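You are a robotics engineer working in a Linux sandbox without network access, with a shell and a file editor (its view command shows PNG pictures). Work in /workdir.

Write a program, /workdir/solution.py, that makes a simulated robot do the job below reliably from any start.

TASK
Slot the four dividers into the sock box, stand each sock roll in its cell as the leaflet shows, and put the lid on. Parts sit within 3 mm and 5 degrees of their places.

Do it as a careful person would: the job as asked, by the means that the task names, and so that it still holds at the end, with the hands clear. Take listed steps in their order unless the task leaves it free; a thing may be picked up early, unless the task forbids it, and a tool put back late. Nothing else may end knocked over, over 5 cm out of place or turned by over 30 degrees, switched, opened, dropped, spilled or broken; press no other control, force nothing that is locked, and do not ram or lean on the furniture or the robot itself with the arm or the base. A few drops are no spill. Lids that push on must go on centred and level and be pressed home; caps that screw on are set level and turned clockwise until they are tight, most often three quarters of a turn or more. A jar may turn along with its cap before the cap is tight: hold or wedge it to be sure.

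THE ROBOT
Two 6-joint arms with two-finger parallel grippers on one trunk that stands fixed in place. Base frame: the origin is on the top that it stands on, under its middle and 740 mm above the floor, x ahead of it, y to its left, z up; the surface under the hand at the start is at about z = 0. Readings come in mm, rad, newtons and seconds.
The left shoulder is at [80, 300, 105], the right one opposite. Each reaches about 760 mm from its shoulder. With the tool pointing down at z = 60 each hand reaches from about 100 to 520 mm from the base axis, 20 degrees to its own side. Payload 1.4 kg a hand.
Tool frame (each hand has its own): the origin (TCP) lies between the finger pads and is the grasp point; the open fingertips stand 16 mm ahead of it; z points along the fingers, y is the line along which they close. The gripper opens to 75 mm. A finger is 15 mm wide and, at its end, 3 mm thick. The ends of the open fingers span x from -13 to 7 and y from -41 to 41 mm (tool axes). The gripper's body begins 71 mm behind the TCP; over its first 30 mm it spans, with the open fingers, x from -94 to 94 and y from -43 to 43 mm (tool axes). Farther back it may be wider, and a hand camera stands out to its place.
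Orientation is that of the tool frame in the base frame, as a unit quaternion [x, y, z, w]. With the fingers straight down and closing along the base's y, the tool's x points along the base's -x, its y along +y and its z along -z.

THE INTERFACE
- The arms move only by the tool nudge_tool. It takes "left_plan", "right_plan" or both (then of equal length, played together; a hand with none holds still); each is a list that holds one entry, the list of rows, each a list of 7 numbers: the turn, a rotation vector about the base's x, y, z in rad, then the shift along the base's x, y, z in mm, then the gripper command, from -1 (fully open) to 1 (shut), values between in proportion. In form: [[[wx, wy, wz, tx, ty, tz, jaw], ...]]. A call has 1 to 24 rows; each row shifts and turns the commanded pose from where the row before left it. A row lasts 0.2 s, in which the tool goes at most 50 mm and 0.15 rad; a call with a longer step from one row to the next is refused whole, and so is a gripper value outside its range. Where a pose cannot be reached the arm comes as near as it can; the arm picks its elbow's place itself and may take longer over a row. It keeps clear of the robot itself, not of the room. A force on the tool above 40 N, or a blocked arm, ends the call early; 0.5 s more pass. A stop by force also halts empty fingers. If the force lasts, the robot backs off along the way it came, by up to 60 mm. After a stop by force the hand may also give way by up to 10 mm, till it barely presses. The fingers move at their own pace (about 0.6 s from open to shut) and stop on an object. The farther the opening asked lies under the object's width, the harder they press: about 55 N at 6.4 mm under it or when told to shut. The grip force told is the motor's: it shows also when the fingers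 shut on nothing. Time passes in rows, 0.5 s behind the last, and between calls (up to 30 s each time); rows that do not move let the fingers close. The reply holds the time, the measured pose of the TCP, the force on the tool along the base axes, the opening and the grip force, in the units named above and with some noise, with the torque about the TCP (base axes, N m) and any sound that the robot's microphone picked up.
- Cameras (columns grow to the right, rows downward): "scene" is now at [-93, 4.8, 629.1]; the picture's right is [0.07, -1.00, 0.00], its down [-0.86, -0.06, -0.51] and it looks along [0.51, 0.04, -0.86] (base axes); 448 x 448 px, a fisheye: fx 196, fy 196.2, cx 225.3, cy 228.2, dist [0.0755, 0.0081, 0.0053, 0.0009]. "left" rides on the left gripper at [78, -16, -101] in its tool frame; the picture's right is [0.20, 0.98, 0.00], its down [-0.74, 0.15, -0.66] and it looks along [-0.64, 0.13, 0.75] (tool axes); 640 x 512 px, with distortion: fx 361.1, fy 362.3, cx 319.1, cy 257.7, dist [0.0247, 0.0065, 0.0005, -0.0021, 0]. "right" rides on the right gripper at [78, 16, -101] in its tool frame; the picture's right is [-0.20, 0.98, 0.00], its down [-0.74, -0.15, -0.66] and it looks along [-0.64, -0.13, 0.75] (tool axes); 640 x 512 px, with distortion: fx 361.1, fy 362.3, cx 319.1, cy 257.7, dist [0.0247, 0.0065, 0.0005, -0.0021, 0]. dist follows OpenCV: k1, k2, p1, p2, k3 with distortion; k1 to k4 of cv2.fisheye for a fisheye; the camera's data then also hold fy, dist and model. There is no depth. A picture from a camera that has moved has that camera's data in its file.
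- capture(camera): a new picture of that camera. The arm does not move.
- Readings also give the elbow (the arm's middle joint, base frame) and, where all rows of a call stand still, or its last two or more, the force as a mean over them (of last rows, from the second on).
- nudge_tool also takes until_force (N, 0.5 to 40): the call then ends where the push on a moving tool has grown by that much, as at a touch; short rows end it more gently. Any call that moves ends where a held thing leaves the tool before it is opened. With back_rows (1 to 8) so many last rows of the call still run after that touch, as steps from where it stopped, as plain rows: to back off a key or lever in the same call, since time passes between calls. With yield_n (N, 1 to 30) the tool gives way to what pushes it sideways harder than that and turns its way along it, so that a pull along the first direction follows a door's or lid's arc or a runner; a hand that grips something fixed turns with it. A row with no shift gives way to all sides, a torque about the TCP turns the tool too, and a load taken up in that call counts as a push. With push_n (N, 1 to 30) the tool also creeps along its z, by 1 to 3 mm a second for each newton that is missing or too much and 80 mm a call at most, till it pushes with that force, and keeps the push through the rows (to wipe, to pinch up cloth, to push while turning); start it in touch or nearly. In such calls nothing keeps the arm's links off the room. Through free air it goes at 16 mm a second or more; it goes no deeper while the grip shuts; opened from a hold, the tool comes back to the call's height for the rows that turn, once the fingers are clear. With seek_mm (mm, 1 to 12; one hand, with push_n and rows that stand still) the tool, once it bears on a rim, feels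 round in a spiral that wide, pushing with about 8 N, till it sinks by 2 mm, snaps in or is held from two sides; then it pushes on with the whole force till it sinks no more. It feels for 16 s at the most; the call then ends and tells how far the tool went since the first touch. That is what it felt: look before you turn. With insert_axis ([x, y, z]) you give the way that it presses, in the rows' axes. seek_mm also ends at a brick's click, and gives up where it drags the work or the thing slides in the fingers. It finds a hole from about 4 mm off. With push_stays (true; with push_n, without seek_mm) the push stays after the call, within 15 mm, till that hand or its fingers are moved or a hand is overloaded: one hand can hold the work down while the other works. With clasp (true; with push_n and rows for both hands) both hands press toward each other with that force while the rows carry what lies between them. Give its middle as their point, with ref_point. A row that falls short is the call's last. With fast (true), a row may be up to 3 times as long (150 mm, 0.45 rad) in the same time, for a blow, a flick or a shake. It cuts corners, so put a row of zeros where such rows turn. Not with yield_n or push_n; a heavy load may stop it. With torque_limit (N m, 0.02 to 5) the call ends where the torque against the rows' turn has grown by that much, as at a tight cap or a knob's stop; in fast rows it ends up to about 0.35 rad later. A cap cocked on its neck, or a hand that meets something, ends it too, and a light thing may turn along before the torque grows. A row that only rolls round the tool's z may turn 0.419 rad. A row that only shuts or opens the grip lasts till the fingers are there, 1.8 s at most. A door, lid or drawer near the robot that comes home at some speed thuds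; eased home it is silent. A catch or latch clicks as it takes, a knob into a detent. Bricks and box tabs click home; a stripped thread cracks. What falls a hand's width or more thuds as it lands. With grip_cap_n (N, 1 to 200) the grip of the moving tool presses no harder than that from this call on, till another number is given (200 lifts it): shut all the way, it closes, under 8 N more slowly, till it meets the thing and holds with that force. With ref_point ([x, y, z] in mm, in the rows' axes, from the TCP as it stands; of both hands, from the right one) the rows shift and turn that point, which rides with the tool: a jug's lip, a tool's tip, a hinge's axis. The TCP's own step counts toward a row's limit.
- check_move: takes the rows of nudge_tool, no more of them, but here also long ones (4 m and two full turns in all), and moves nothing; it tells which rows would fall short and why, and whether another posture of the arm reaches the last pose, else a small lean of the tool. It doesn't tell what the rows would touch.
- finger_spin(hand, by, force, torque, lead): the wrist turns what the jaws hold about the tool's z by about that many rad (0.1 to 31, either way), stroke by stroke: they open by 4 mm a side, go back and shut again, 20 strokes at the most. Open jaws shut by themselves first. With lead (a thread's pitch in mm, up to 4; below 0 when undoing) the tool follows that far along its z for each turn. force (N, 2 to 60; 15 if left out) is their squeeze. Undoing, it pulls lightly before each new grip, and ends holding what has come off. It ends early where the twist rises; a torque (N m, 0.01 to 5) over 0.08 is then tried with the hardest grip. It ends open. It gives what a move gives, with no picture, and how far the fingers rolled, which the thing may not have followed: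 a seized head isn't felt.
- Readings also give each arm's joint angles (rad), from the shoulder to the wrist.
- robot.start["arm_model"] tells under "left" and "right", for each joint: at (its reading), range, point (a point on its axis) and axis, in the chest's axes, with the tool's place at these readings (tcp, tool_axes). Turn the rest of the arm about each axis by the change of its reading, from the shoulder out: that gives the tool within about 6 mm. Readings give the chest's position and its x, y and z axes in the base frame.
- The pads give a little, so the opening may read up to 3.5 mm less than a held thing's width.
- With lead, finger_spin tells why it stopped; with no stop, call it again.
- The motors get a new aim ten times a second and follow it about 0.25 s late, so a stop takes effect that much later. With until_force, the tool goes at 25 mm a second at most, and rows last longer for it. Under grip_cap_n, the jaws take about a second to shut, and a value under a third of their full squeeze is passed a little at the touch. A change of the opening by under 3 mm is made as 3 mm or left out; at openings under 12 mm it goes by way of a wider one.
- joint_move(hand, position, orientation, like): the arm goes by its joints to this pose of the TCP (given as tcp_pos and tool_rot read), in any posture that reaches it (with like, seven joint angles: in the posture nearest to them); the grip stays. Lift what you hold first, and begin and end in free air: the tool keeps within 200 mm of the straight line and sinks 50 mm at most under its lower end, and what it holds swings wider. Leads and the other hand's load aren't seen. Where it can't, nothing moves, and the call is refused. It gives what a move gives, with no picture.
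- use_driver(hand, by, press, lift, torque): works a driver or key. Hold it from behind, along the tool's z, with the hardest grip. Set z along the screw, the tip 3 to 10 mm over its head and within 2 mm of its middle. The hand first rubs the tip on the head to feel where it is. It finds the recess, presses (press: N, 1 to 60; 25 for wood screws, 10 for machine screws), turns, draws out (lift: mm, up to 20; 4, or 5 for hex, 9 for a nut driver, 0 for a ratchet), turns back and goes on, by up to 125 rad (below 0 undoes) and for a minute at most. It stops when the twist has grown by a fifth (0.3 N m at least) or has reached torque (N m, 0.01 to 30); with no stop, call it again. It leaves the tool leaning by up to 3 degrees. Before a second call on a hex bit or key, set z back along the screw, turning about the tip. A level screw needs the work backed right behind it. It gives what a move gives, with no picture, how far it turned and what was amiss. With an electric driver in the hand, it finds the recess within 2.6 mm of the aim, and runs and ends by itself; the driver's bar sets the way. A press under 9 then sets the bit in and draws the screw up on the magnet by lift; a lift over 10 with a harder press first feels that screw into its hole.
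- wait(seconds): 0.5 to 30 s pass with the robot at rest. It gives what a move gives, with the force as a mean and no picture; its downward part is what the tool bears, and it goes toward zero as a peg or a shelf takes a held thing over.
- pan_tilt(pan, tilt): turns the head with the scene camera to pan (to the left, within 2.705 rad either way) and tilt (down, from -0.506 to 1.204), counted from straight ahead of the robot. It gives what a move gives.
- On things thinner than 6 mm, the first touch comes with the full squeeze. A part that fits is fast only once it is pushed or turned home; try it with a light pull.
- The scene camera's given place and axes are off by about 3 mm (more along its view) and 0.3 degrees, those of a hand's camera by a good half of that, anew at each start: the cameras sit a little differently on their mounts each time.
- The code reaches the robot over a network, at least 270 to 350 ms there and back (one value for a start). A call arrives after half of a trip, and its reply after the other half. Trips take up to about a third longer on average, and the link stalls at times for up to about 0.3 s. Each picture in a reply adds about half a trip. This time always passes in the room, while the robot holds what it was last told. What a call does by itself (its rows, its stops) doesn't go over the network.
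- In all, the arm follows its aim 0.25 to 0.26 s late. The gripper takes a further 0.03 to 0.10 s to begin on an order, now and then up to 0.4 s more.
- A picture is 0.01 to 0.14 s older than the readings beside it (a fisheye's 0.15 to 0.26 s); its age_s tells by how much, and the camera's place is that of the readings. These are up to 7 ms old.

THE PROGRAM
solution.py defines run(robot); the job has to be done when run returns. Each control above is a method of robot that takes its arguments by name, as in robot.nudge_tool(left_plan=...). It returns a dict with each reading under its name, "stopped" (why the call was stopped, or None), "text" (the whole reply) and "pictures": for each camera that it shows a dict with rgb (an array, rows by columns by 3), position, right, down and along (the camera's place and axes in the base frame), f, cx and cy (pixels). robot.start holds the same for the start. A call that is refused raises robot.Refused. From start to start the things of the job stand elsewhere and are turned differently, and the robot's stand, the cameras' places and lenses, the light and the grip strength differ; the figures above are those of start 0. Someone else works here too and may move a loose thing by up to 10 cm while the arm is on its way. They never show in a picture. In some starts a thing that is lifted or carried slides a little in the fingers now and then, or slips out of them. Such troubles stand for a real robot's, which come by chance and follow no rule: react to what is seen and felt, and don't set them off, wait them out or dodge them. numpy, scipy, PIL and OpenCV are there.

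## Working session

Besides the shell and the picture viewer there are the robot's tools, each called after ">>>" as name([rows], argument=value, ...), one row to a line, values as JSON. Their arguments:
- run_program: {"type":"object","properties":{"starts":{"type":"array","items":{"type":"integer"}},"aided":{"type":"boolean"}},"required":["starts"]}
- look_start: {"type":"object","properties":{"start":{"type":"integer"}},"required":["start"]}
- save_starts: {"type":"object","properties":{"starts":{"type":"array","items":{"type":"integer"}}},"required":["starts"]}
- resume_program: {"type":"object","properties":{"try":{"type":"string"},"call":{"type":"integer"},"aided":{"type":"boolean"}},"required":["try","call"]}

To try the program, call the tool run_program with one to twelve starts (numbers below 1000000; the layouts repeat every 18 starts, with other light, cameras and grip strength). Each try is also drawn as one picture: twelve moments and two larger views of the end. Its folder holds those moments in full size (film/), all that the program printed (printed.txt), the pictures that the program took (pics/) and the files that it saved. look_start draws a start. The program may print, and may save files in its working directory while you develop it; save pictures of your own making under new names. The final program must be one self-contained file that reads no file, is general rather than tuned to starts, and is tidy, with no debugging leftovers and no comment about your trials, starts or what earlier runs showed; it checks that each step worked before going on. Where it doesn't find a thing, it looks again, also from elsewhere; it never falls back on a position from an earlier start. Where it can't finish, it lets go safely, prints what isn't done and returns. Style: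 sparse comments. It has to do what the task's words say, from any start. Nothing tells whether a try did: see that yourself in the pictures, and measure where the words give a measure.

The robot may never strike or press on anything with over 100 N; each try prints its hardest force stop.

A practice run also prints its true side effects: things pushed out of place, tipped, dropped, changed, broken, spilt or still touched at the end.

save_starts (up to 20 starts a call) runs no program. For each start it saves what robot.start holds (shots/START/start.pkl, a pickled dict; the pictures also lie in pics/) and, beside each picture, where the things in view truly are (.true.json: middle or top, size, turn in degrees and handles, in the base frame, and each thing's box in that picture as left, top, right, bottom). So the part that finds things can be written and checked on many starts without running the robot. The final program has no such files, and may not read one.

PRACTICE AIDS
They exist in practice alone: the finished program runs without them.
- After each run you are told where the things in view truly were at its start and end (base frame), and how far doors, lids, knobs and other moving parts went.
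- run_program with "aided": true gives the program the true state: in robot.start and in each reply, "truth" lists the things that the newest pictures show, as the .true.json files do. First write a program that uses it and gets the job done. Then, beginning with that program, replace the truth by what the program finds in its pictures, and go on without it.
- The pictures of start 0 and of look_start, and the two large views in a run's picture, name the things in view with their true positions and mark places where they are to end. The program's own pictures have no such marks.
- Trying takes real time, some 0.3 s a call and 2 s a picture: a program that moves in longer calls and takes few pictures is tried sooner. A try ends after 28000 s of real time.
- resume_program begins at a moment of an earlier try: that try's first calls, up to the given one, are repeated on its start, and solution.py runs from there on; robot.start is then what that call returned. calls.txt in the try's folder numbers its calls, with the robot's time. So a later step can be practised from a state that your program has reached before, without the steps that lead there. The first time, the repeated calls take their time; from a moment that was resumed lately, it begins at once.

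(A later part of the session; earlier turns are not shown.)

```bash
cd /workdir && cat mk.sh dev/r1.py dev/dbg.py dev/rec.py dev/ed.py dev/fakeall.sh; cat dev/opt.txt; wc -l dev/fake.py
```

```text
#!/bin/bash
cd /workdir; cat src/[a-y]_*.py dev/rec.py dev/dbg.py "$@" > solution.py; python3 -m py_compile solution.py

def run(robot):
    robot = Recorder(robot)
    opt = eval(open('/workdir/dev/opt.txt').read())
    if opt.get('resume'):
        job, S = _restore(opt['resume'], robot); first = S['step']
        for a in job.arms: a.read(robot.start)
    else: job, first = Job(robot), -1
    if first >= 0 or job.attempt(job.read_leaflet):
        log(job.plan)
        rolls = [(Roll, name, cell) for name, cell in zip(job.plan, CELLS)]
        for k, step in enumerate(SLOTS + rolls + rolls + [COVER]):
            if k >= first and k in opt.get('steps', range(99)):
                checkpoint(job, k)
                if not job.attempt(job.assemble, *step) and not job.seated(step[2]): log('GIVEN UP'); print('GIVEN UP', k); break
    checkpoint(job, 99)
    for arm in job.arms: job.withdraw(arm)
    print('checked', sum(p.checked for p in job.parts), 'calls', robot._n); _draw()


import sys as _sys, copy as _copy, traceback as _tb
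np.set_printoptions(precision=1, suppress=True, linewidth=220)
_os.makedirs('dbg', exist_ok=True)
_LOG = open('log.txt', 'w')
def log(*a):
    print(*a, file=_LOG); _LOG.flush()
def _where(k=2):
    f, out = _sys._getframe(k), []
    while f is not None:
        if f.f_code.co_name in ('slot', 'slotted', 'stands', 'cover', 'covers', 'take', 'calibrate', 'read_leaflet', 'find_dividers', 'find_rolls', 'carry', 'drag', 'pick_lid', 'empty', 'grasp', 'relay', 'withdraw', 'rescue'): out.append('%s:%d' % (f.f_code.co_name, f.f_lineno))
        f = f.f_back
    return '/'.join(out[::-1])
def _dump(job, name, light=False, **extra):
    def plain(o, drop=()): return {k: v for k, v in o.__dict__.items() if k not in ('robot', 'edges', 'kin', 'held', 'arms', 'parts', 'left', 'right', 'fixtures', 'fix') + drop}
    S = dict(job=plain(job, ('top', 'hints', 'unseen') if light else ()), things=[(type(t).__name__, plain(t)) for t in job.parts], fixtures=[s.__dict__ for s in job.fixtures],
             arms=[(plain(a, ('reply',) if light else ()), a.kin.__dict__, job.parts.index(a.held) if a.held in job.parts else None) for a in job.arms], **extra)
    _pickle.dump(S, open(name, 'wb'))
def _restore(name, robot):
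    S = _pickle.load(open(name, 'rb'))
    def make(c, d):
        o = c.__new__(c); o.__dict__.update(d); return o
    job = make(Job, S['job']); job.robot = robot; job.fixtures = [make(Solid, d) for d in S['fixtures']]
    job.parts = [make(globals()[c], d) for c, d in S['things']]
    for t in job.parts:
        if isinstance(t, Divider): t.edges = Divider(t.name, t.T).edges
    job.arms = []
    for d, k, h in S['arms']:
        a = make(Arm, d); a.kin = make(Kinematics, k); a.robot = robot; a.held = None if h is None else job.parts[h]; job.arms.append(a)
    job.left, job.right = job.arms
    return job, S
_views = []
_U = np.array([DEG] * 3 + [1] * 3)
def _draw():
    while _views:
        n, tag, v = _views.pop(0)
        im = (255 * (np.clip(v.rgb[..., ::-1], 0, 255) / 255) ** 0.8).astype(np.uint8).copy()
        for k, f in enumerate(getattr(v, 'fits', [])):
            if hasattr(f, 'uv'):
                for u, hh, vv in zip(f.uv, f.hit, f.free):
                    if vv: cv2.circle(im, tuple(int(x) for x in u.round()), 1, ((0, 255, 0) if f.model is box_edges else (255, 255, 0)) if hh else (0, 0, 255), -1)
        for r in getattr(v, 'rolls', []): cv2.circle(im, tuple(int(x) for x in v.project(r.T[:3, 3] + Z * ROLL_H)), 3, (255, 0, 255), -1)
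        cv2.putText(im, '%d %s' % (n, tag), (5, 500), 0, 0.6, (255, 255, 255), 2)
        cv2.imwrite('dbg/%03d.jpg' % n, im)
_fit = Fit.__init__
def _dbg_fit(f, view, model, *a, **k):
    _fit(f, view, model, *a, **k); f.model = model
    view.__dict__.setdefault('fits', []).append(f)
    if model is not box_edges and not view.fisheye:
        log('     fit %s: hits %d share %.2f strain %.1f d' % (_where(), f.hits, f.share, f.strain), getattr(f, 'd', np.zeros(6)) / _U, 'sd', np.sqrt(np.diag(f.C)) / _U)
Fit.__init__ = _dbg_fit
_look, _alook = Job.look, Arm.look
def _dbg_alook(self, *a):
    self._v = v = _alook(self, *a); return v
def _dbg_look(self, arm, *a, **k):
    _draw()
    n, tag = self.robot._n + 1, _where()
    _dump(self, 'dbg/%03d.pkl' % n, True, tag=tag, hand=arm.name)
    before = arm.pose()
    Arm.look = _dbg_alook
    try: return _look(self, arm, *a, **k)
    finally:
        v = arm.__dict__.pop('_v', None)
        if v:
            _views.append((n, tag, v)); f = (getattr(v, 'fits', None) or [None])[0]
            log('%3d %-5s %-30s' % (n, arm.name, tag), 'box %s hits %3d share %.2f strain %4.1f' % ('ok' if f.good else '--', f.hits, f.share, f.strain) if f else '', 'moved', (arm.pose() - before)[:3, 3], 'tcp', arm.pose()[:3, 3], 'w %.1f' % arm.width, 'rolls', len(self.loose(Roll)))
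Job.look = _dbg_look
_settle = Arm.settle
def _dbg_settle(self, goal, *a, **k):
    n = self.robot._n; e0 = untwist(inv(self.pose()) @ goal)
    _settle(self, goal, *a, **k)
    log('     settle %s calls %d from' % (_where(), self.robot._n - n), e0 / _U, 'to', untwist(inv(self.pose()) @ goal) / _U, 'F', self.force)
Arm.settle = _dbg_settle
_glide = Arm.glide
def _dbg_glide(self, goal, *a, **k):
    _glide(self, goal, *a, **k)
    log('     glide %d %s z %.1f left' % (self.robot._n, _where(), goal[2, 3]), untwist(inv(self.pose()) @ goal) / _U, 'F', self.force)
Arm.glide = _dbg_glide
_sink = Arm.sink
def _dbg_sink(self, *a, **k):
    r = _sink(self, *a, **k); log('     sink %s left %.1f' % (_where(), r), 'F', self.force); return r
Arm.sink = _dbg_sink
_choose = Job.choose
def _dbg_choose(self, arm, thing, *a, **k):
    t0 = _time.process_time(); r = _choose(self, arm, thing, *a, **k)
    if r[1] is None: log('     choose', arm.name, thing, thing.T[:3, 3], 'none')
    else:
        def yl(T): return '(yaw %.0f lean %.0f)' % (np.arctan2(-T[0, 1], T[1, 1]) / DEG, np.arccos(np.clip(-T[2, 2], -1, 1)) / DEG)
        log('     choose', arm.name, thing, thing.T[:3, 3], 'cost %.0f' % r[0], r[1][:3, 3], yl(thing.T @ r[1]), yl(r[2] @ r[1]), 't %.1f' % (_time.process_time() - t0))
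    return r
Job.choose = _dbg_choose
def _wrap_check(name):
    f = getattr(Job, name)
    def g(self, arm, part):
        r = f(self, arm, part); e = untwist(inv(self.box @ part.seat) @ part.T) / _U
        log('CHECK', self.robot._n, part, r, (part.T - self.box @ part.seat)[:3, 3], e[:3]); return r
    setattr(Job, name, g)
for _n in ('slotted', 'stands', 'covers'): _wrap_check(_n)
_complain = Job.complain
def _dbg_complain(self, t):
    _complain(self, t); _draw(); _dump(self, 'dbg/trouble_%03d.pkl_' % self.robot._n)
    log('TROUBLE', self.robot._n, repr(t), '/'.join('%s:%d' % (f.name, f.lineno) for f in _tb.extract_tb(t.__traceback__) if 'dbg' not in f.name))
Job.complain = _dbg_complain
def checkpoint(job, step):
    _draw(); _dump(job, 'cp_%03d.pkl' % job.robot._n, step=step); log('CHECKPOINT call', job.robot._n, 'step', step, 'cpu %.0f' % _time.process_time())
_search = Arm.search
def _dbg_search(self, a, b, free):
    t0 = _time.process_time()
    try: r = None; r = _search(self, a, b, free); return r
    finally: log('SEARCH', _where(), self.name, a, b, 'vias', r and len(r), 'cpu %.1f' % (_time.process_time() - t0))
Arm.search = _dbg_search
import pickle as _pickle, os as _os, time as _time


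class Recorder:
    def __init__(self, robot):
        self._robot, self._n = robot, 0
        self.start = robot.start
        self._f = open('rec.pkl', 'wb')
        self._put('start', {}, robot.start)

    def _put(self, name, kw, r):
        r = dict(r)
        r['pictures'] = {c: {k: v for k, v in p.items() if k != 'rgb'} for c, p in (r.get('pictures') or {}).items()}
        _pickle.dump((self._n, name, kw, r), self._f)
        self._f.flush()

    def note(self, what, **kw):
        _pickle.dump((self._n, 'note', dict(what=what, **kw), {}), self._f)
        self._f.flush()

    def __getattr__(self, name):
        f = getattr(self._robot, name)
        if not callable(f) or isinstance(f, type):
            return f

        def call(**kw):
            self._n += 1
            r = f(**kw)
            self._put(name, kw, r)
            return r
        return call
def sub(f,a,b,n=1):
    f='/workdir/src/'+{'a':'a_geom','b':'b_arm','c':'c_view','d':'d_find','e':'e_things','f':'f_job','z':'z_run'}[f]+'.py'
    s=open(f).read(); assert s.count(a)>=1,(f,a); s=s.replace(a,b) if n==0 else s.replace(a,b,n); open(f,'w').write(s)
def between(f,a,b,new):
    f='/workdir/src/'+{'a':'a_geom','b':'b_arm','c':'c_view','d':'d_find','e':'e_things','f':'f_job','z':'z_run'}[f]+'.py'
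    s=open(f).read(); i=s.index(a); j=s.index(b,i); open(f,'w').write(s[:i]+new+s[j:])
#!/bin/bash
export OMP_NUM_THREADS=1 OPENBLAS_NUM_THREADS=1; cd /workdir
printf '%s\n' "$@" | xargs -P2 -I{} sh -c 'python3 dev/fake.py {} > /tmp/f{}.txt 2>&1'
for k in "$@"; do echo "$k: $(grep -c 'release.*in box' /tmp/f$k.txt) in box, $(grep -c 'on table' /tmp/f$k.txt) on table; $(grep -v FAKE /tmp/f$k.txt | grep . | tail -2 | tr '\n' ' ' | cut -c1-160)"; grep TROUBLE /tmp/fake$k/log.txt | head -4 | cut -c1-200; done
{}
105 dev/fake.py
```

```bash
cd /workdir && ./mk.sh dev/r1.py && df -h /workdir | tail -1 && du -sh runs
```

```text
/dev/vda        252G  3.2G   78G   4% /
730M	runs
```

>>> run_program(starts=[36,37,38,39,40,42,44,46], aided=true)

```text
start 36: the program ran to its end; ended at 1797 s after 943 calls; force stops 0; side effects: none; picture: runs/022_start36/film.png
truly, at the start (base frame, mm): long divider middle [343.0, 561.0, 24.0], turned -97.0 degrees; short divider middle [194.0, 590.0, 32.0], turned -90.0 degrees; long divider middle [308.0, 587.0, 32.0], turned -90.0 degrees; short divider middle [228.0, 590.0, 32.0], turned -90.0 degrees; black sock roll middle [381.0, -106.0, 32.0], turned 164.0 degrees; grey sock roll middle [108.0, -95.0, 32.0], turned -12.0 degrees; white sock roll middle [511.0, 271.0, 32.0], turned 48.0 degrees; blue sock roll middle [340.0, 82.0, 32.0], turned 107.0 degrees; green sock roll middle [481.0, 101.0, 32.0], turned -173.0 degrees; teal sock roll middle [128.0, 141.0, 32.0], turned 153.0 degrees; red sock roll middle [331.0, -13.0, 32.0], turned 38.0 degrees; yellow sock roll middle [529.0, -90.0, 32.0], turned 135.0 degrees; pink sock roll middle [442.0, -182.0, 32.0], turned -91.0 degrees; sock box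 lid middle [552.0, 682.0, 18.0], turned -12.0 degrees; sock box middle [325.0, 280.0, 40.0], turned -90.0 degrees; leaflet middle [670.0, 206.0, 133.0], turned -92.0 degrees
truly, at the end (base frame, mm): long divider middle [289.0, 281.0, 30.0], turned 90.0 degrees; short divider middle [326.0, 325.0, 30.0], turned -180.0 degrees; long divider middle [363.0, 281.0, 30.0], turned 90.0 degrees; short divider middle [326.0, 237.0, 30.0], turned -180.0 degrees; black sock roll middle [398.0, 369.0, 38.0], turned -120.0 degrees; grey sock roll middle [400.0, 281.0, 38.0], turned 78.0 degrees; white sock roll middle [400.0, 192.0, 38.0], turned 3.0 degrees; blue sock roll middle [325.0, 369.0, 38.0], turned -147.0 degrees; green sock roll middle [326.0, 281.0, 38.0], turned -143.0 degrees; teal sock roll middle [326.0, 192.0, 38.0], turned 153.0 degrees; red sock roll middle [251.0, 368.0, 38.0], turned 115.0 degrees; yellow sock roll middle [252.0, 282.0, 38.0], turned -150.0 degrees; pink sock roll middle [252.0, 193.0, 38.0], turned 43.0 degrees; sock box lid middle [326.0, 279.0, 92.0], turned -90.0 degrees
Setback: left arm stopped: stopped in row 4 (left hand): the held thing left the tool; the commanded pose is now the measured one
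Setback: the pink roll is not where it was
checked 14 calls 943

start 37: the program ran to its end; ended at 1681 s after 857 calls; force stops 0; side effects: none; picture: runs/022_start37/film.png
truly, at the start (base frame, mm): long divider middle [324.0, 433.0, 24.0], turned -89.0 degrees; short divider middle [194.0, 390.0, 32.0], turned -90.0 degrees; long divider middle [296.0, 390.0, 32.0], turned -90.0 degrees; short divider middle [228.0, 390.0, 32.0], turned -90.0 degrees; black sock roll middle [116.0, -93.0, 32.0], turned 47.0 degrees; grey sock roll middle [119.0, 73.0, 32.0], turned 40.0 degrees; white sock roll middle [563.0, -268.0, 32.0], turned 83.0 degrees; blue sock roll middle [194.0, -439.0, 32.0], turned -82.0 degrees; green sock roll middle [276.0, -404.0, 32.0], turned 30.0 degrees; teal sock roll middle [507.0, 100.0, 32.0], turned 170.0 degrees; red sock roll middle [455.0, -216.0, 32.0], turned -162.0 degrees; yellow sock roll middle [357.0, -210.0, 32.0], turned 72.0 degrees; pink sock roll middle [349.0, -117.0, 32.0], turned -59.0 degrees; sock box lid middle [481.0, 429.0, 18.0], turned -91.0 degrees; sock box middle [325.0, 80.0, 40.0], turned -90.0 degrees; leaflet middle [678.0, 22.0, 133.0], turned -90.0 degrees
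truly, at the end (base frame, mm): long divider middle [289.0, 81.0, 30.0], turned 90.0 degrees; short divider middle [326.0, 125.0, 30.0], turned -180.0 degrees; long divider middle [363.0, 81.0, 30.0], turned 90.0 degrees; short divider middle [326.0, 37.0, 30.0], turned -180.0 degrees; black sock roll middle [398.0, 168.0, 38.0], turned -163.0 degrees; grey sock roll middle [401.0, 80.0, 38.0], turned 100.0 degrees; white sock roll middle [400.0, -7.0, 38.0], turned -127.0 degrees; blue sock roll middle [325.0, 168.0, 38.0], turned 84.0 degrees; green sock roll middle [326.0, 82.0, 38.0], turned -164.0 degrees; teal sock roll middle [326.0, -8.0, 38.0], turned 154.0 degrees; red sock roll middle [252.0, 168.0, 38.0], turned -57.0 degrees; yellow sock roll middle [252.0, 81.0, 38.0], turned 133.0 degrees; pink sock roll middle [252.0, -9.0, 38.0], turned -14.0 degrees; sock box lid middle [325.0, 80.0, 92.0], turned -90.0 degrees
checked 14 calls 857

start 38: the program ran to its end; ended at 620 s after 297 calls; force stops 0; side effects: none; picture: runs/022_start38/film.png
truly, at the start (base frame, mm): long divider middle [329.0, 642.0, 24.0], turned -87.0 degrees; short divider middle [194.0, 590.0, 32.0], turned -90.0 degrees; long divider middle [296.0, 590.0, 32.0], turned -90.0 degrees; short divider middle [228.0, 590.0, 32.0], turned -90.0 degrees; black sock roll middle [126.0, 54.0, 32.0], turned 146.0 degrees; grey sock roll middle [48.0, -146.0, 32.0], turned 95.0 degrees; white sock roll middle [360.0, 61.0, 32.0], turned 29.0 degrees; blue sock roll middle [440.0, -52.0, 32.0], turned -151.0 degrees; green sock roll middle [454.0, 94.0, 32.0], turned 84.0 degrees; teal sock roll middle [488.0, 24.0, 32.0], turned -102.0 degrees; red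 sock roll middle [283.0, -167.0, 32.0], turned 86.0 degrees; yellow sock roll middle [114.0, 172.0, 32.0], turned -163.0 degrees; pink sock roll middle [452.0, -188.0, 32.0], turned 161.0 degrees; sock box lid middle [498.0, 611.0, 18.0], turned 85.0 degrees; sock box middle [325.0, 280.0, 40.0], turned -90.0 degrees; leaflet middle [665.0, 238.0, 133.0], turned -90.0 degrees
truly, at the end (base frame, mm): long divider middle [288.0, 280.0, 30.0], turned -90.0 degrees; short divider middle [155.0, 588.0, 2.0], turned -90.0 degrees; long divider middle [362.0, 280.0, 30.0], turned 90.0 degrees; short divider middle [325.0, 236.0, 30.0], turned 180.0 degrees; black sock roll middle [126.0, 54.0, 32.0], turned 146.0 degrees; grey sock roll middle [48.0, -146.0, 32.0], turned 95.0 degrees; white sock roll middle [360.0, 61.0, 32.0], turned 29.0 degrees; blue sock roll middle [440.0, -52.0, 32.0], turned -151.0 degrees; green sock roll middle [454.0, 94.0, 32.0], turned 84.0 degrees; teal sock roll middle [488.0, 24.0, 32.0], turned -102.0 degrees; red sock roll middle [283.0, -167.0, 32.0], turned 86.0 degrees; yellow sock roll middle [114.0, 172.0, 32.0], turned -163.0 degrees; pink sock roll middle [452.0, -188.0, 32.0], turned 161.0 degrees; sock box lid middle [498.0, 611.0, 18.0], turned 85.0 degrees
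Setback: left arm stopped: stopped in row 7 (left hand): the held thing left the tool; the commanded pose is now the measured one
Setback: the short divider was not found
Setback: the short divider was not found
Setback: the short divider was not found
Setback: the short divider was not found
Setback: the short divider was not found
Setback: the short divider was not found
GIVEN UP 3
checked 3 calls 297

start 39: the program ran to its end; ended at 1785 s after 885 calls; force stops 0; side effects: none; picture: runs/022_start39/film.png
truly, at the start (base frame, mm): long divider middle [169.0, 473.0, 24.0], turned -90.0 degrees; short divider middle [194.0, 490.0, 32.0], turned -90.0 degrees; long divider middle [347.0, 468.0, 24.0], turned -99.0 degrees; short divider middle [228.0, 490.0, 32.0], turned -90.0 degrees; black sock roll middle [142.0, -233.0, 32.0], turned 60.0 degrees; grey sock roll middle [340.0, -40.0, 32.0], turned -101.0 degrees; white sock roll middle [313.0, -194.0, 32.0], turned 42.0 degrees; blue sock roll middle [100.0, -55.0, 32.0], turned 4.0 degrees; green sock roll middle [467.0, -193.0, 32.0], turned 29.0 degrees; teal sock roll middle [432.0, -93.0, 32.0], turned 108.0 degrees; red sock roll middle [275.0, -359.0, 32.0], turned -62.0 degrees; yellow sock roll middle [143.0, 26.0, 32.0], turned -142.0 degrees; pink sock roll middle [249.0, -66.0, 32.0], turned 58.0 degrees; sock box lid middle [568.0, 528.0, 18.0], turned -112.0 degrees; sock box middle [325.0, 180.0, 40.0], turned -90.0 degrees; leaflet middle [659.0, 101.0, 133.0], turned -89.0 degrees
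truly, at the end (base frame, mm): long divider middle [289.0, 181.0, 30.0], turned 90.0 degrees; short divider middle [326.0, 137.0, 30.0], turned 180.0 degrees; long divider middle [363.0, 181.0, 30.0], turned 90.0 degrees; short divider middle [326.0, 225.0, 30.0], turned 180.0 degrees; black sock roll middle [400.0, 268.0, 38.0], turned 165.0 degrees; grey sock roll middle [399.0, 180.0, 38.0], turned -56.0 degrees; white sock roll middle [400.0, 91.0, 38.0], turned 56.0 degrees; blue sock roll middle [325.0, 269.0, 38.0], turned 49.0 degrees; green sock roll middle [325.0, 181.0, 38.0], turned 134.0 degrees; teal sock roll middle [327.0, 92.0, 38.0], turned 108.0 degrees; red sock roll middle [251.0, 268.0, 38.0], turned 102.0 degrees; yellow sock roll middle [253.0, 181.0, 38.0], turned -112.0 degrees; pink sock roll middle [252.0, 93.0, 38.0], turned 104.0 degrees; sock box lid middle [325.0, 180.0, 92.0], turned -90.0 degrees
Setback: left arm stopped: out of reach
Setback: left arm stopped: out of reach
Setback: no grasp on the yellow roll
checked 14 calls 885

start 40: the program ran to its end; ended at 1398 s after 762 calls; force stops 0; side effects: none; picture: runs/022_start40/film.png
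truly, at the start (base frame, mm): long divider middle [351.0, 619.0, 24.0], turned -94.0 degrees; short divider middle [194.0, 590.0, 32.0], turned -90.0 degrees; long divider middle [316.0, 610.0, 24.0], turned -88.0 degrees; short divider middle [228.0, 590.0, 32.0], turned -90.0 degrees; black sock roll middle [95.0, -62.0, 32.0], turned 21.0 degrees; grey sock roll middle [527.0, -201.0, 32.0], turned 95.0 degrees; white sock roll middle [313.0, -228.0, 32.0], turned 100.0 degrees; blue sock roll middle [132.0, 126.0, 32.0], turned -169.0 degrees; green sock roll middle [363.0, 11.0, 32.0], turned 179.0 degrees; teal sock roll middle [526.0, -89.0, 32.0], turned 45.0 degrees; red sock roll middle [494.0, 232.0, 32.0], turned -177.0 degrees; yellow sock roll middle [199.0, -17.0, 32.0], turned -94.0 degrees; pink sock roll middle [290.0, 53.0, 32.0], turned -39.0 degrees; sock box lid middle [550.0, 676.0, 18.0], turned -71.0 degrees; sock box middle [325.0, 280.0, 40.0], turned -90.0 degrees; leaflet middle [654.0, 217.0, 133.0], turned -88.0 degrees
truly, at the end (base frame, mm): long divider middle [363.0, 281.0, 30.0], turned -90.0 degrees; short divider middle [326.0, 237.0, 30.0], turned 180.0 degrees; long divider middle [289.0, 281.0, 30.0], turned -90.0 degrees; short divider middle [326.0, 326.0, 30.0], turned -180.0 degrees; black sock roll middle [399.0, 368.0, 38.0], turned 156.0 degrees; grey sock roll middle [401.0, 282.0, 38.0], turned -175.0 degrees; white sock roll middle [401.0, 191.0, 38.0], turned 131.0 degrees; blue sock roll middle [325.0, 368.0, 38.0], turned -78.0 degrees; green sock roll middle [325.0, 281.0, 38.0], turned -135.0 degrees; teal sock roll middle [326.0, 193.0, 38.0], turned 30.0 degrees; red sock roll middle [251.0, 369.0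, 38.0], turned -161.0 degrees; yellow sock roll middle [252.0, 280.0, 38.0], turned -33.0 degrees; pink sock roll middle [252.0, 192.0, 38.0], turned -8.0 degrees; sock box lid middle [326.0, 280.0, 92.0], turned -90.0 degrees
checked 14 calls 762

start 42: the program ran to its end; ended at 1497 s after 761 calls; force stops 0; side effects: none; picture: runs/022_start42/film.png
truly, at the start (base frame, mm): long divider middle [169.0, 593.0, 24.0], turned -90.0 degrees; short divider middle [194.0, 590.0, 32.0], turned -90.0 degrees; long divider middle [351.0, 567.0, 24.0], turned -95.0 degrees; short divider middle [228.0, 590.0, 32.0], turned -90.0 degrees; black sock roll middle [94.0, -31.0, 32.0], turned 74.0 degrees; grey sock roll middle [463.0, 20.0, 32.0], turned -165.0 degrees; white sock roll middle [477.0, -101.0, 32.0], turned -155.0 degrees; blue sock roll middle [160.0, 319.0, 32.0], turned 46.0 degrees; green sock roll middle [516.0, -214.0, 32.0], turned 62.0 degrees; teal sock roll middle [120.0, 193.0, 32.0], turned -118.0 degrees; red sock roll middle [343.0, -145.0, 32.0], turned -45.0 degrees; yellow sock roll middle [240.0, -54.0, 32.0], turned 172.0 degrees; pink sock roll middle [497.0, 97.0, 32.0], turned -160.0 degrees; sock box lid middle [592.0, 621.0, 18.0], turned -176.0 degrees; sock box middle [325.0, 280.0, 40.0], turned -90.0 degrees; leaflet middle [647.0, 192.0, 133.0], turned -88.0 degrees
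truly, at the end (base frame, mm): long divider middle [289.0, 281.0, 30.0], turned -90.0 degrees; short divider middle [326.0, 236.0, 30.0], turned 180.0 degrees; long divider middle [363.0, 281.0, 30.0], turned 90.0 degrees; short divider middle [326.0, 325.0, 30.0], turned 180.0 degrees; black sock roll middle [398.0, 367.0, 38.0], turned -91.0 degrees; grey sock roll middle [400.0, 281.0, 38.0], turned -134.0 degrees; white sock roll middle [400.0, 192.0, 38.0], turned -139.0 degrees; blue sock roll middle [326.0, 369.0, 38.0], turned -44.0 degrees; green sock roll middle [325.0, 281.0, 38.0], turned -163.0 degrees; teal sock roll middle [325.0, 193.0, 38.0], turned -43.0 degrees; red sock roll middle [251.0, 368.0, 38.0], turned 74.0 degrees; yellow sock roll middle [252.0, 280.0, 38.0], turned -127.0 degrees; pink sock roll middle [252.0, 192.0, 38.0], turned -145.0 degrees; sock box lid middle [325.0, 279.0, 92.0], turned 90.0 degrees
checked 14 calls 761

start 44: the program ran to its end; ended at 488 s after 244 calls; force stops 0; side effects: none; picture: runs/022_start44/film.png
truly, at the start (base frame, mm): long divider middle [338.0, 477.0, 24.0], turned -84.0 degrees; short divider middle [194.0, 490.0, 32.0], turned -90.0 degrees; long divider middle [296.0, 490.0, 32.0], turned -90.0 degrees; short divider middle [228.0, 490.0, 32.0], turned -90.0 degrees; black sock roll middle [336.0, -89.0, 32.0], turned 112.0 degrees; grey sock roll middle [95.0, -78.0, 32.0], turned 36.0 degrees; white sock roll middle [442.0, -179.0, 32.0], turned -41.0 degrees; blue sock roll middle [357.0, -320.0, 32.0], turned -75.0 degrees; green sock roll middle [345.0, -240.0, 32.0], turned 34.0 degrees; teal sock roll middle [515.0, 141.0, 32.0], turned 160.0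 degrees; red sock roll middle [515.0, -17.0, 32.0], turned -106.0 degrees; yellow sock roll middle [306.0, -9.0, 32.0], turned -104.0 degrees; pink sock roll middle [143.0, 84.0, 32.0], turned 154.0 degrees; sock box lid middle [550.0, 552.0, 18.0], turned 140.0 degrees; sock box middle [325.0, 180.0, 40.0], turned -90.0 degrees; leaflet middle [675.0, 129.0, 133.0], turned -91.0 degrees
truly, at the end (base frame, mm): long divider middle [288.0, 181.0, 30.0], turned 90.0 degrees; short divider middle [325.0, 137.0, 30.0], turned -180.0 degrees; long divider middle [362.0, 181.0, 30.0], turned 90.0 degrees; black sock roll middle [336.0, -89.0, 32.0], turned 112.0 degrees; grey sock roll middle [95.0, -78.0, 32.0], turned 36.0 degrees; white sock roll middle [442.0, -179.0, 32.0], turned -41.0 degrees; blue sock roll middle [357.0, -320.0, 32.0], turned -75.0 degrees; green sock roll middle [345.0, -240.0, 32.0], turned 34.0 degrees; teal sock roll middle [515.0, 141.0, 32.0], turned 160.0 degrees; red sock roll middle [515.0, -17.0, 32.0], turned -106.0 degrees; yellow sock roll middle [306.0, -9.0, 32.0], turned -104.0 degrees; sock box lid middle [550.0, 552.0, 18.0], turned 140.0 degrees; sock box middle [325.0, 180.0, 40.0], turned -90.0 degrees
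Setback: left arm stopped: out of reach
Setback: it found no way there; nothing moved
Setback: it found no way there; nothing moved
Setback: it found no way there; nothing moved
Setback: it found no way there; nothing moved
Setback: it found no way there; nothing moved
GIVEN UP 4
checked 4 calls 244

start 46: the program ran to its end; ended at 1336 s after 706 calls; force stops 0; side effects: none; picture: runs/022_start46/film.png
truly, at the start (base frame, mm): long divider middle [330.0, 601.0, 24.0], turned -84.0 degrees; short divider middle [194.0, 590.0, 32.0], turned -90.0 degrees; long divider middle [296.0, 590.0, 32.0], turned -90.0 degrees; short divider middle [228.0, 590.0, 32.0], turned -90.0 degrees; black sock roll middle [172.0, 91.0, 32.0], turned 50.0 degrees; grey sock roll middle [272.0, -90.0, 32.0], turned 95.0 degrees; white sock roll middle [435.0, -2.0, 32.0], turned 104.0 degrees; blue sock roll middle [200.0, -3.0, 32.0], turned -44.0 degrees; green sock roll middle [348.0, -252.0, 32.0], turned 132.0 degrees; teal sock roll middle [332.0, 36.0, 32.0], turned 160.0 degrees; red sock roll middle [497.0, 181.0, 32.0], turned -23.0 degrees; yellow sock roll middle [474.0, -131.0, 32.0], turned -42.0 degrees; pink sock roll middle [63.0, -155.0, 32.0], turned 103.0 degrees; sock box lid middle [536.0, 694.0, 18.0], turned 162.0 degrees; sock box middle [325.0, 280.0, 40.0], turned -90.0 degrees; leaflet middle [675.0, 229.0, 133.0], turned -88.0 degrees
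truly, at the end (base frame, mm): long divider middle [289.0, 281.0, 30.0], turned 90.0 degrees; short divider middle [326.0, 236.0, 30.0], turned 180.0 degrees; long divider middle [363.0, 281.0, 30.0], turned 90.0 degrees; short divider middle [326.0, 325.0, 30.0], turned 180.0 degrees; black sock roll middle [398.0, 369.0, 38.0], turned 171.0 degrees; grey sock roll middle [400.0, 281.0, 38.0], turned 155.0 degrees; white sock roll middle [400.0, 191.0, 38.0], turned 135.0 degrees; blue sock roll middle [325.0, 368.0, 38.0], turned 62.0 degrees; green sock roll middle [325.0, 280.0, 38.0], turned -123.0 degrees; teal sock roll middle [326.0, 192.0, 38.0], turned 160.0 degrees; red sock roll middle [251.0, 368.0, 38.0], turned 7.0 degrees; yellow sock roll middle [252.0, 281.0, 38.0], turned 33.0 degrees; pink sock roll middle [252.0, 193.0, 38.0], turned 178.0 degrees; sock box lid middle [326.0, 280.0, 93.0], turned 90.0 degrees
Setback: the teal roll is not where it was
checked 14 calls 706
```

```bash
cd /workdir/runs; for s in 36 38 39 44 46; do echo == $s; grep -B4 -A3 TROUBLE 022_start$s/log.txt | cut -c1-230 | head -40; done; grep -h SEARCH 022_*/log.txt | cut -c1-200
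```

```text
== 36
     glide 122 take:1198/grasp:1205 z 80.8 left [ 0.1 -0.  -0.1 -0.   0.7  0.6] F [-0.1 -1.1  2. ]
     settle take:1198/grasp:1206 calls 0 from [ 0.1 -0.  -0.1 -0.   0.7  0.6] to [ 0.1 -0.  -0.1 -0.   0.7  0.6] F [-0.1 -1.1  2. ]
     settle take:1198/grasp:1208 calls 2 from [ 0.1 -0.1 -0.1 -0.9 -0.2 -0.2] to [ 0.  -0.  -0.   0.2  0.5 -0.2] F [2.6 3.4 1.1]
     glide 128 slot:1283 z 65.7 left [-0.1  0.1 -0.  -1.2  0.   0.6] F [-1.8 -0.2 -3.4]
TROUBLE 129 Trouble('left arm stopped: stopped in row 4 (left hand): the held thing left the tool; the commanded pose is now the measured one') attempt:1479/assemble:1448/slot:1284/rise:415/follow:361/send:338
138 left  find_dividers:1253             box ok hits  72 share 0.90 strain  0.7 moved [-0.2  0.2  0.5] tcp [253.5 416.  169.7] w 74.7 rolls 3
140 left  find_dividers:1253             box ok hits 106 share 0.98 strain  0.3 moved [-0.2  0.1 -0.3] tcp [317.6 401.4 160.3] w 74.7 rolls 4
142 left  find_dividers:1253             box ok hits 103 share 0.99 strain  1.0 moved [ 0.3 -1.2 -0.1] tcp [357.7 401.4 178.7] w 74.7 rolls 4
--
     sink relay:1358/carry:1244 left 1.6 F [ 2.4  1.6 13. ]
     settle relay:1358/carry:1245 calls 2 from [ 0.   0.2 -0.  -0.4 -0.2 -1.5] to [ 0.1  0.1 -0.1  0.1 -0.1 -0.1] F [-3.7 -3.6 -1.9]
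     choose left pink roll [240. -88.   0.] cost 47 [-0.9  3.5 53. ] (yaw -75 lean 20) (yaw -15 lean 20) t 0.4
781 left  take:1196                      box -- hits   0 share 0.00 strain  0.0 moved [ 0.3  0.1 -0.2] tcp [231.7 -59.9 111.4] w 74.7 rolls 0
TROUBLE 781 Trouble('the pink roll is not where it was') attempt:1479/assemble:1445/take:1196/locate:1180
790 left  find_rolls:1337                box -- hits   0 share 0.00 strain  0.0 moved [ 0. -0. -0.] tcp [164.6  45.7 165.7] w 74.7 rolls 1
     choose left pink roll [204.5  -4.9   0. ] cost 49 [-2.   3.4 52.7] (yaw -60 lean 25) (yaw -15 lean 25) t 0.3
     choose left pink roll [204.5  -4.9   0. ] cost 49 [ 1.8  3.1 53. ] (yaw -120 lean 20) (yaw -15 lean 20) t 0.3
== 38
     glide 119 take:1198/grasp:1205 z 79.4 left [-0.  -0.2 -0.2  0.   0.4  0.1] F [-1.  -2.4  0.4]
     settle take:1198/grasp:1206 calls 0 from [-0.  -0.2 -0.2  0.   0.4  0.1] to [-0.  -0.2 -0.2  0.   0.4  0.1] F [-1.  -2.4  0.4]
     settle take:1198/grasp:1208 calls 0 from [ 0.1  0.   0.1  0.7 -0.  -0. ] to [ 0.1  0.   0.1  0.7 -0.  -0. ] F [-0.1 -1.6  1.2]
     glide 123 slot:1283 z 64.7 left [ 0.1 -0.2  0.  -0.2 -0.2 -1. ] F [ 0.2 -1.1 -3.1]
TROUBLE 124 Trouble('left arm stopped: stopped in row 7 (left hand): the held thing left the tool; the commanded pose is now the measured one') attempt:1479/assemble:1448/slot:1284/rise:415/follow:361/send:338
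132 left  find_dividers:1253             box ok hits 105 share 0.97 strain  0.6 moved [-0.2 -0.7 -0.1] tcp [251.7 392.3 184.7] w 74.9 rolls 4
134 left  find_dividers:1253             box ok hits  82 share 0.83 strain  0.7 moved [ 0.  -0.2  0.2] tcp [338.2 409.7 160. ] w 74.9 rolls 4
136 left  find_dividers:1253             box ok hits  94 share 1.00 strain  1.9 moved [-0.  -0.8 -0.1] tcp [379.6 409.7 178.2] w 74.9 rolls 4
--
CHECKPOINT call 228 step 3 cpu 15
231 left  find_dividers:1253             box ok hits 106 share 0.98 strain  1.8 moved [ 0.3 -0.7 -0.5] tcp [268.5 393.  185.8] w 74.9 rolls 5
233 left  find_dividers:1253             box ok hits  48 share 0.89 strain  0.2 moved [-0.4  0.7  0.3] tcp [337.9 455.3 192.1] w 74.9 rolls 5
235 left  find_dividers:1253             box ok hits  94 share 1.00 strain  1.6 moved [-0.6  0.5  0.4] tcp [398.1 412.2 178.1] w 74.9 rolls 5
TROUBLE 235 Trouble('the short divider was not found') attempt:1479/assemble:1444
243 left  find_dividers:1253             box ok hits  92 share 0.82 strain  0.4 moved [ 0.4 -0.5 -0.1] tcp [267.9 370.6 169.5] w 74.9 rolls 5
245 left  find_dividers:1253             box ok hits  65 share 0.96 strain  0.7 moved [-0.  -0.2  0. ] tcp [339.2 443.  184.3] w 74.9 rolls 5
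247 left  find_dividers:1253             box ok hits  85 share 0.83 strain  0.5 moved [-0.2  0.6  0. ] tcp [397.3 390.1 159.5] w 74.9 rolls 5
TROUBLE 247 Trouble('the short divider was not found') attempt:1479/assemble:1444
255 left  find_dividers:1253             box ok hits 110 share 0.96 strain  0.2 moved [0.  0.1 0.1] tcp [261.3 379.2 169.4] w 74.9 rolls 5
257 left  find_dividers:1253             box ok hits 113 share 0.87 strain  0.4 moved [-0.2  0.2 -0.3] tcp [334.5 376.8 169.1] w 74.9 rolls 5
259 left  find_dividers:1253             box ok hits 119 share 0.90 strain  0.5 moved [ 0.6 -0.4  0. ] tcp [394.8 356.3 169.7] w 74.9 rolls 5
TROUBLE 259 Trouble('the short divider was not found') attempt:1479/assemble:1444
267 left  find_dividers:1253             box ok hits  93 share 0.93 strain  1.1 moved [-0.3  0.1  0.5] tcp [258.1 402.7 149.3] w 74.9 rolls 5
269 left  find_dividers:1253             box ok hits 115 share 0.87 strain  0.2 moved [-0.3  0.  -0.6] tcp [334.4 376.9 169.4] w 74.9 rolls 5
271 left  find_dividers:1253             box ok hits 124 share 1.00 strain  0.5 moved [ 0.3 -0.8  0. ] tcp [378.  377.3 185.3] w 74.9 rolls 5
TROUBLE 271 Trouble('the short divider was not found') attempt:1479/assemble:1444
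279 left  find_dividers:1253             box ok hits  89 share 0.99 strain  1.2 moved [-0.3  0.2  0.5] tcp [264.7 422.5 168.6] w 74.9 rolls 5
281 left  find_dividers:1253             box -- hits   0 share 0.00 strain  0.0 moved [ 0.1 -0.  -0.2] tcp [323.9 461.1 163.7] w 74.9 rolls 5
283 left  find_dividers:1253             box ok hits  77 share 0.99 strain  1.7 moved [-0.5  0.1  0.4] tcp [395.1 440.6 165. ] w 74.9 rolls 5
TROUBLE 283 Trouble('the short divider was not found') attempt:1479/assemble:1444
290 left  find_dividers:1253             box ok hits  85 share 0.80 strain  0.3 moved [ 0.4 -0.5 -0.4] tcp [261.9 380.1 151.4] w 74.9 rolls 5
292 left  find_dividers:1253             box ok hits 102 share 0.89 strain  2.1 moved [1.  0.7 0.7] tcp [362.5 385.2 139.6] w 74.9 rolls 5
294 left  find_dividers:1253             box ok hits 103 share 0.99 strain  0.8 moved [-0.5 -1.1 -0.8] tcp [393.6 397.8 177.2] w 74.9 rolls 5
TROUBLE 294 Trouble('the short divider was not found') attempt:1479/assemble:1444
GIVEN UP
CHECKPOINT call 294 step 99 cpu 26
== 39
     choose left black roll [ 141.3 -236.7    0. ] cost 41 [ 1.2  4.4 51.9] (yaw -105 lean 35) (yaw 30 lean 35) t 0.3
243 left  take:1196                      box -- hits   0 share 0.00 strain  0.0 moved [-0.6 -0.1 -0.3] tcp [ 150.  -206.7  111.2] w 75.0 rolls 9
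     glide 246 take:1198/grasp:1205 z 81.9 left [-0.1 -0.  -0.   0.1  1.5  0.9] F [-2.1 11.1 -2.9]
     settle take:1198/grasp:1206 calls 3 from [-0.1 -0.  -0.   0.1  1.5  0.9] to [-0.   0.1  0.2 -1.  -0.6 -0.7] F [-1.4  7.6 -3.2]
TROUBLE 250 Trouble('left arm stopped: out of reach') attempt:1479/assemble:1445/take:1198/grasp:1207/follow:361/send:338
     choose left black roll [ 141.9 -236.3    0. ] cost 43 [ 1.1  4.1 52.3] (yaw -105 lean 30) (yaw 30 lean 30) t 0.3
     choose left black roll [ 141.9 -236.3    0. ] cost 42 [ 2.3  3.9 51.9] (yaw -120 lean 35) (yaw 30 lean 35) t 0.3
263 left  take:1196                      box -- hits   0 share 0.00 strain  0.0 moved [-0. -0. -0.] tcp [ 157.2 -211.8  113.2] w 75.0 rolls 9
     glide 266 take:1198/grasp:1205 z 81.9 left [-0.   0.1 -0.2  1.  -0.6 -0.6] F [-2.5 11.9 -2.7]
     settle take:1198/grasp:1206 calls 0 from [-0.   0.1 -0.2  1.  -0.6 -0.6] to [-0.   0.1 -0.2  1.  -0.6 -0.6] F [-2.5 11.9 -2.7]
TROUBLE 267 Trouble('left arm stopped: out of reach') attempt:1479/assemble:1445/take:1198/grasp:1207/follow:361/send:338
     choose left black roll [ 141.1 -236.7    0. ] cost 42 [-1.2  4.4 51.9] (yaw -75 lean 35) (yaw 30 lean 35) t 0.3
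     choose left black roll [ 141.1 -236.7    0. ] cost 43 [-1.2  4.4 51.9] (yaw -75 lean 35) (yaw 30 lean 35) t 0.2
280 left  take:1196                      box -- hits   0 share 0.00 strain  0.0 moved [-0. -0. -0.] tcp [ 131.6 -207.4  114.2] w 75.0 rolls 9
--
     choose left yellow roll [144.6  23.3   0. ] cost 27 [-0.6  2.3 53.8] (yaw -75 lean 5) (yaw -0 lean 5) t 0.2
656 left  take:1196                      box ok hits  85 share 1.00 strain  1.8 moved [-0.3 -0.5  0.3] tcp [140.4  49.3 115.6] w 75.0 rolls 2
     choose left yellow roll [131.8  53.6   0. ] cost 26 [-0.6  2.3 53.8] (yaw -75 lean 5) (yaw -15 lean 5) t 0.2
658 left  take:1196                      box ok hits  62 share 1.00 strain  0.6 moved [ 0.6  0.6 -0.1] tcp [127.   83.  114.2] w 75.0 rolls 2
TROUBLE 658 Trouble('no grasp on the yellow roll') attempt:1479/assemble:1445/take:1200
     choose left yellow roll [144.3  23.1   0. ] cost 28 [-1.4  2.5 53.6] (yaw -60 lean 10) (yaw -15 lean 10) t 0.2
     choose left yellow roll [144.3  23.1   0. ] cost 29 [-2.   2.  53.6] (yaw -45 lean 10) (yaw -15 lean 10) t 0.2
667 left  take:1196                      box ok hits  38 share 1.00 strain  0.0 moved [-0.1  0.  -0.2] tcp [126.5  44.  113.9] w 75.0 rolls 2
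== 44
219 left  find_rolls:1337                box ok hits 111 share 0.98 strain  1.6 moved [-0.1 -0.1  0.6] tcp [270.4  32.7 171.6] w 75.2 rolls 9
221 left  find_rolls:1337                box ok hits  40 share 0.83 strain  0.6 moved [0.2 0.2 0.3] tcp [287.7 -32.1 166.4] w 75.2 rolls 9
223 left  find_rolls:1337                box ok hits  28 share 0.97 strain  1.4 moved [-1.1 -0.4 -1.4] tcp [446.2  26.8 158.4] w 75.2 rolls 9
225 left  find_rolls:1337                box ok hits 101 share 0.97 strain  1.2 moved [1.4 0.1 0.2] tcp [238.9  66.2 169.4] w 75.2 rolls 9
TROUBLE 226 Trouble('left arm stopped: out of reach') attempt:1479/assemble:1443/pick_roll:1341/find_rolls:1337/view:1120/travel:1009/travel:444/follow:361/send:338
TROUBLE 229 Refused('it found no way there; nothing moved') attempt:1478/survey:1015/park:1005/travel:420/call:1523/call:68/_answer:54
TROUBLE 232 Refused('it found no way there; nothing moved') attempt:1478/survey:1015/park:1005/travel:420/call:1523/call:68/_answer:54
TROUBLE 235 Refused('it found no way there; nothing moved') attempt:1478/survey:1015/park:1005/travel:420/call:1523/call:68/_answer:54
TROUBLE 238 Refused('it found no way there; nothing moved') attempt:1478/survey:1015/park:1005/travel:420/call:1523/call:68/_answer:54
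TROUBLE 241 Refused('it found no way there; nothing moved') attempt:1478/survey:1015/park:1005/travel:420/call:1523/call:68/_answer:54
GIVEN UP
CHECKPOINT call 241 step 99 cpu 15
== 46
CHECKPOINT call 447 step 9 cpu 21
     choose left teal roll [336.3  38.7   0. ] cost 39 [-2.5  2.5 53. ] (yaw -45 lean 20) (yaw -45 lean 20) t 0.2
     choose left teal roll [336.3  38.7   0. ] cost 39 [-2.5  2.5 53. ] (yaw -45 lean 20) (yaw -45 lean 20) t 0.2
449 left  take:1196                      box ok hits  38 share 0.68 strain  1.9 moved [0.1 1.6 0.3] tcp [317.4  60.  114.9] w 74.9 rolls 4
TROUBLE 449 Trouble('the teal roll is not where it was') attempt:1479/assemble:1445/take:1196/locate:1180
     choose left teal roll [379.  -14.5   0. ] cost 40 [-3.1  1.8 53. ] (yaw -30 lean 20) (yaw -45 lean 20) t 0.3
     choose left teal roll [379.  -14.5   0. ] cost 41 [-2.5  2.5 53. ] (yaw -45 lean 20) (yaw -45 lean 20) t 0.3
458 left  take:1196                      box -- hits   0 share 0.00 strain  0.0 moved [-0.1 -0.7 -0.2] tcp [357.7   4.6 113.3] w 74.9 rolls 4
SEARCH slot:1286 left [-0.9 -0.4  2.1  1.3  1.6  0.6] [ 1.7 -0.1  1.9  1.3  1.6 -1.5] vias 3 cpu 1.5
SEARCH slot:1289 left [ 1.7 -0.1  1.9  1.3  1.6 -1.5] [ 0.4 -0.1  1.9  1.3  1.6 -1.5] vias 2 cpu 0.7
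```

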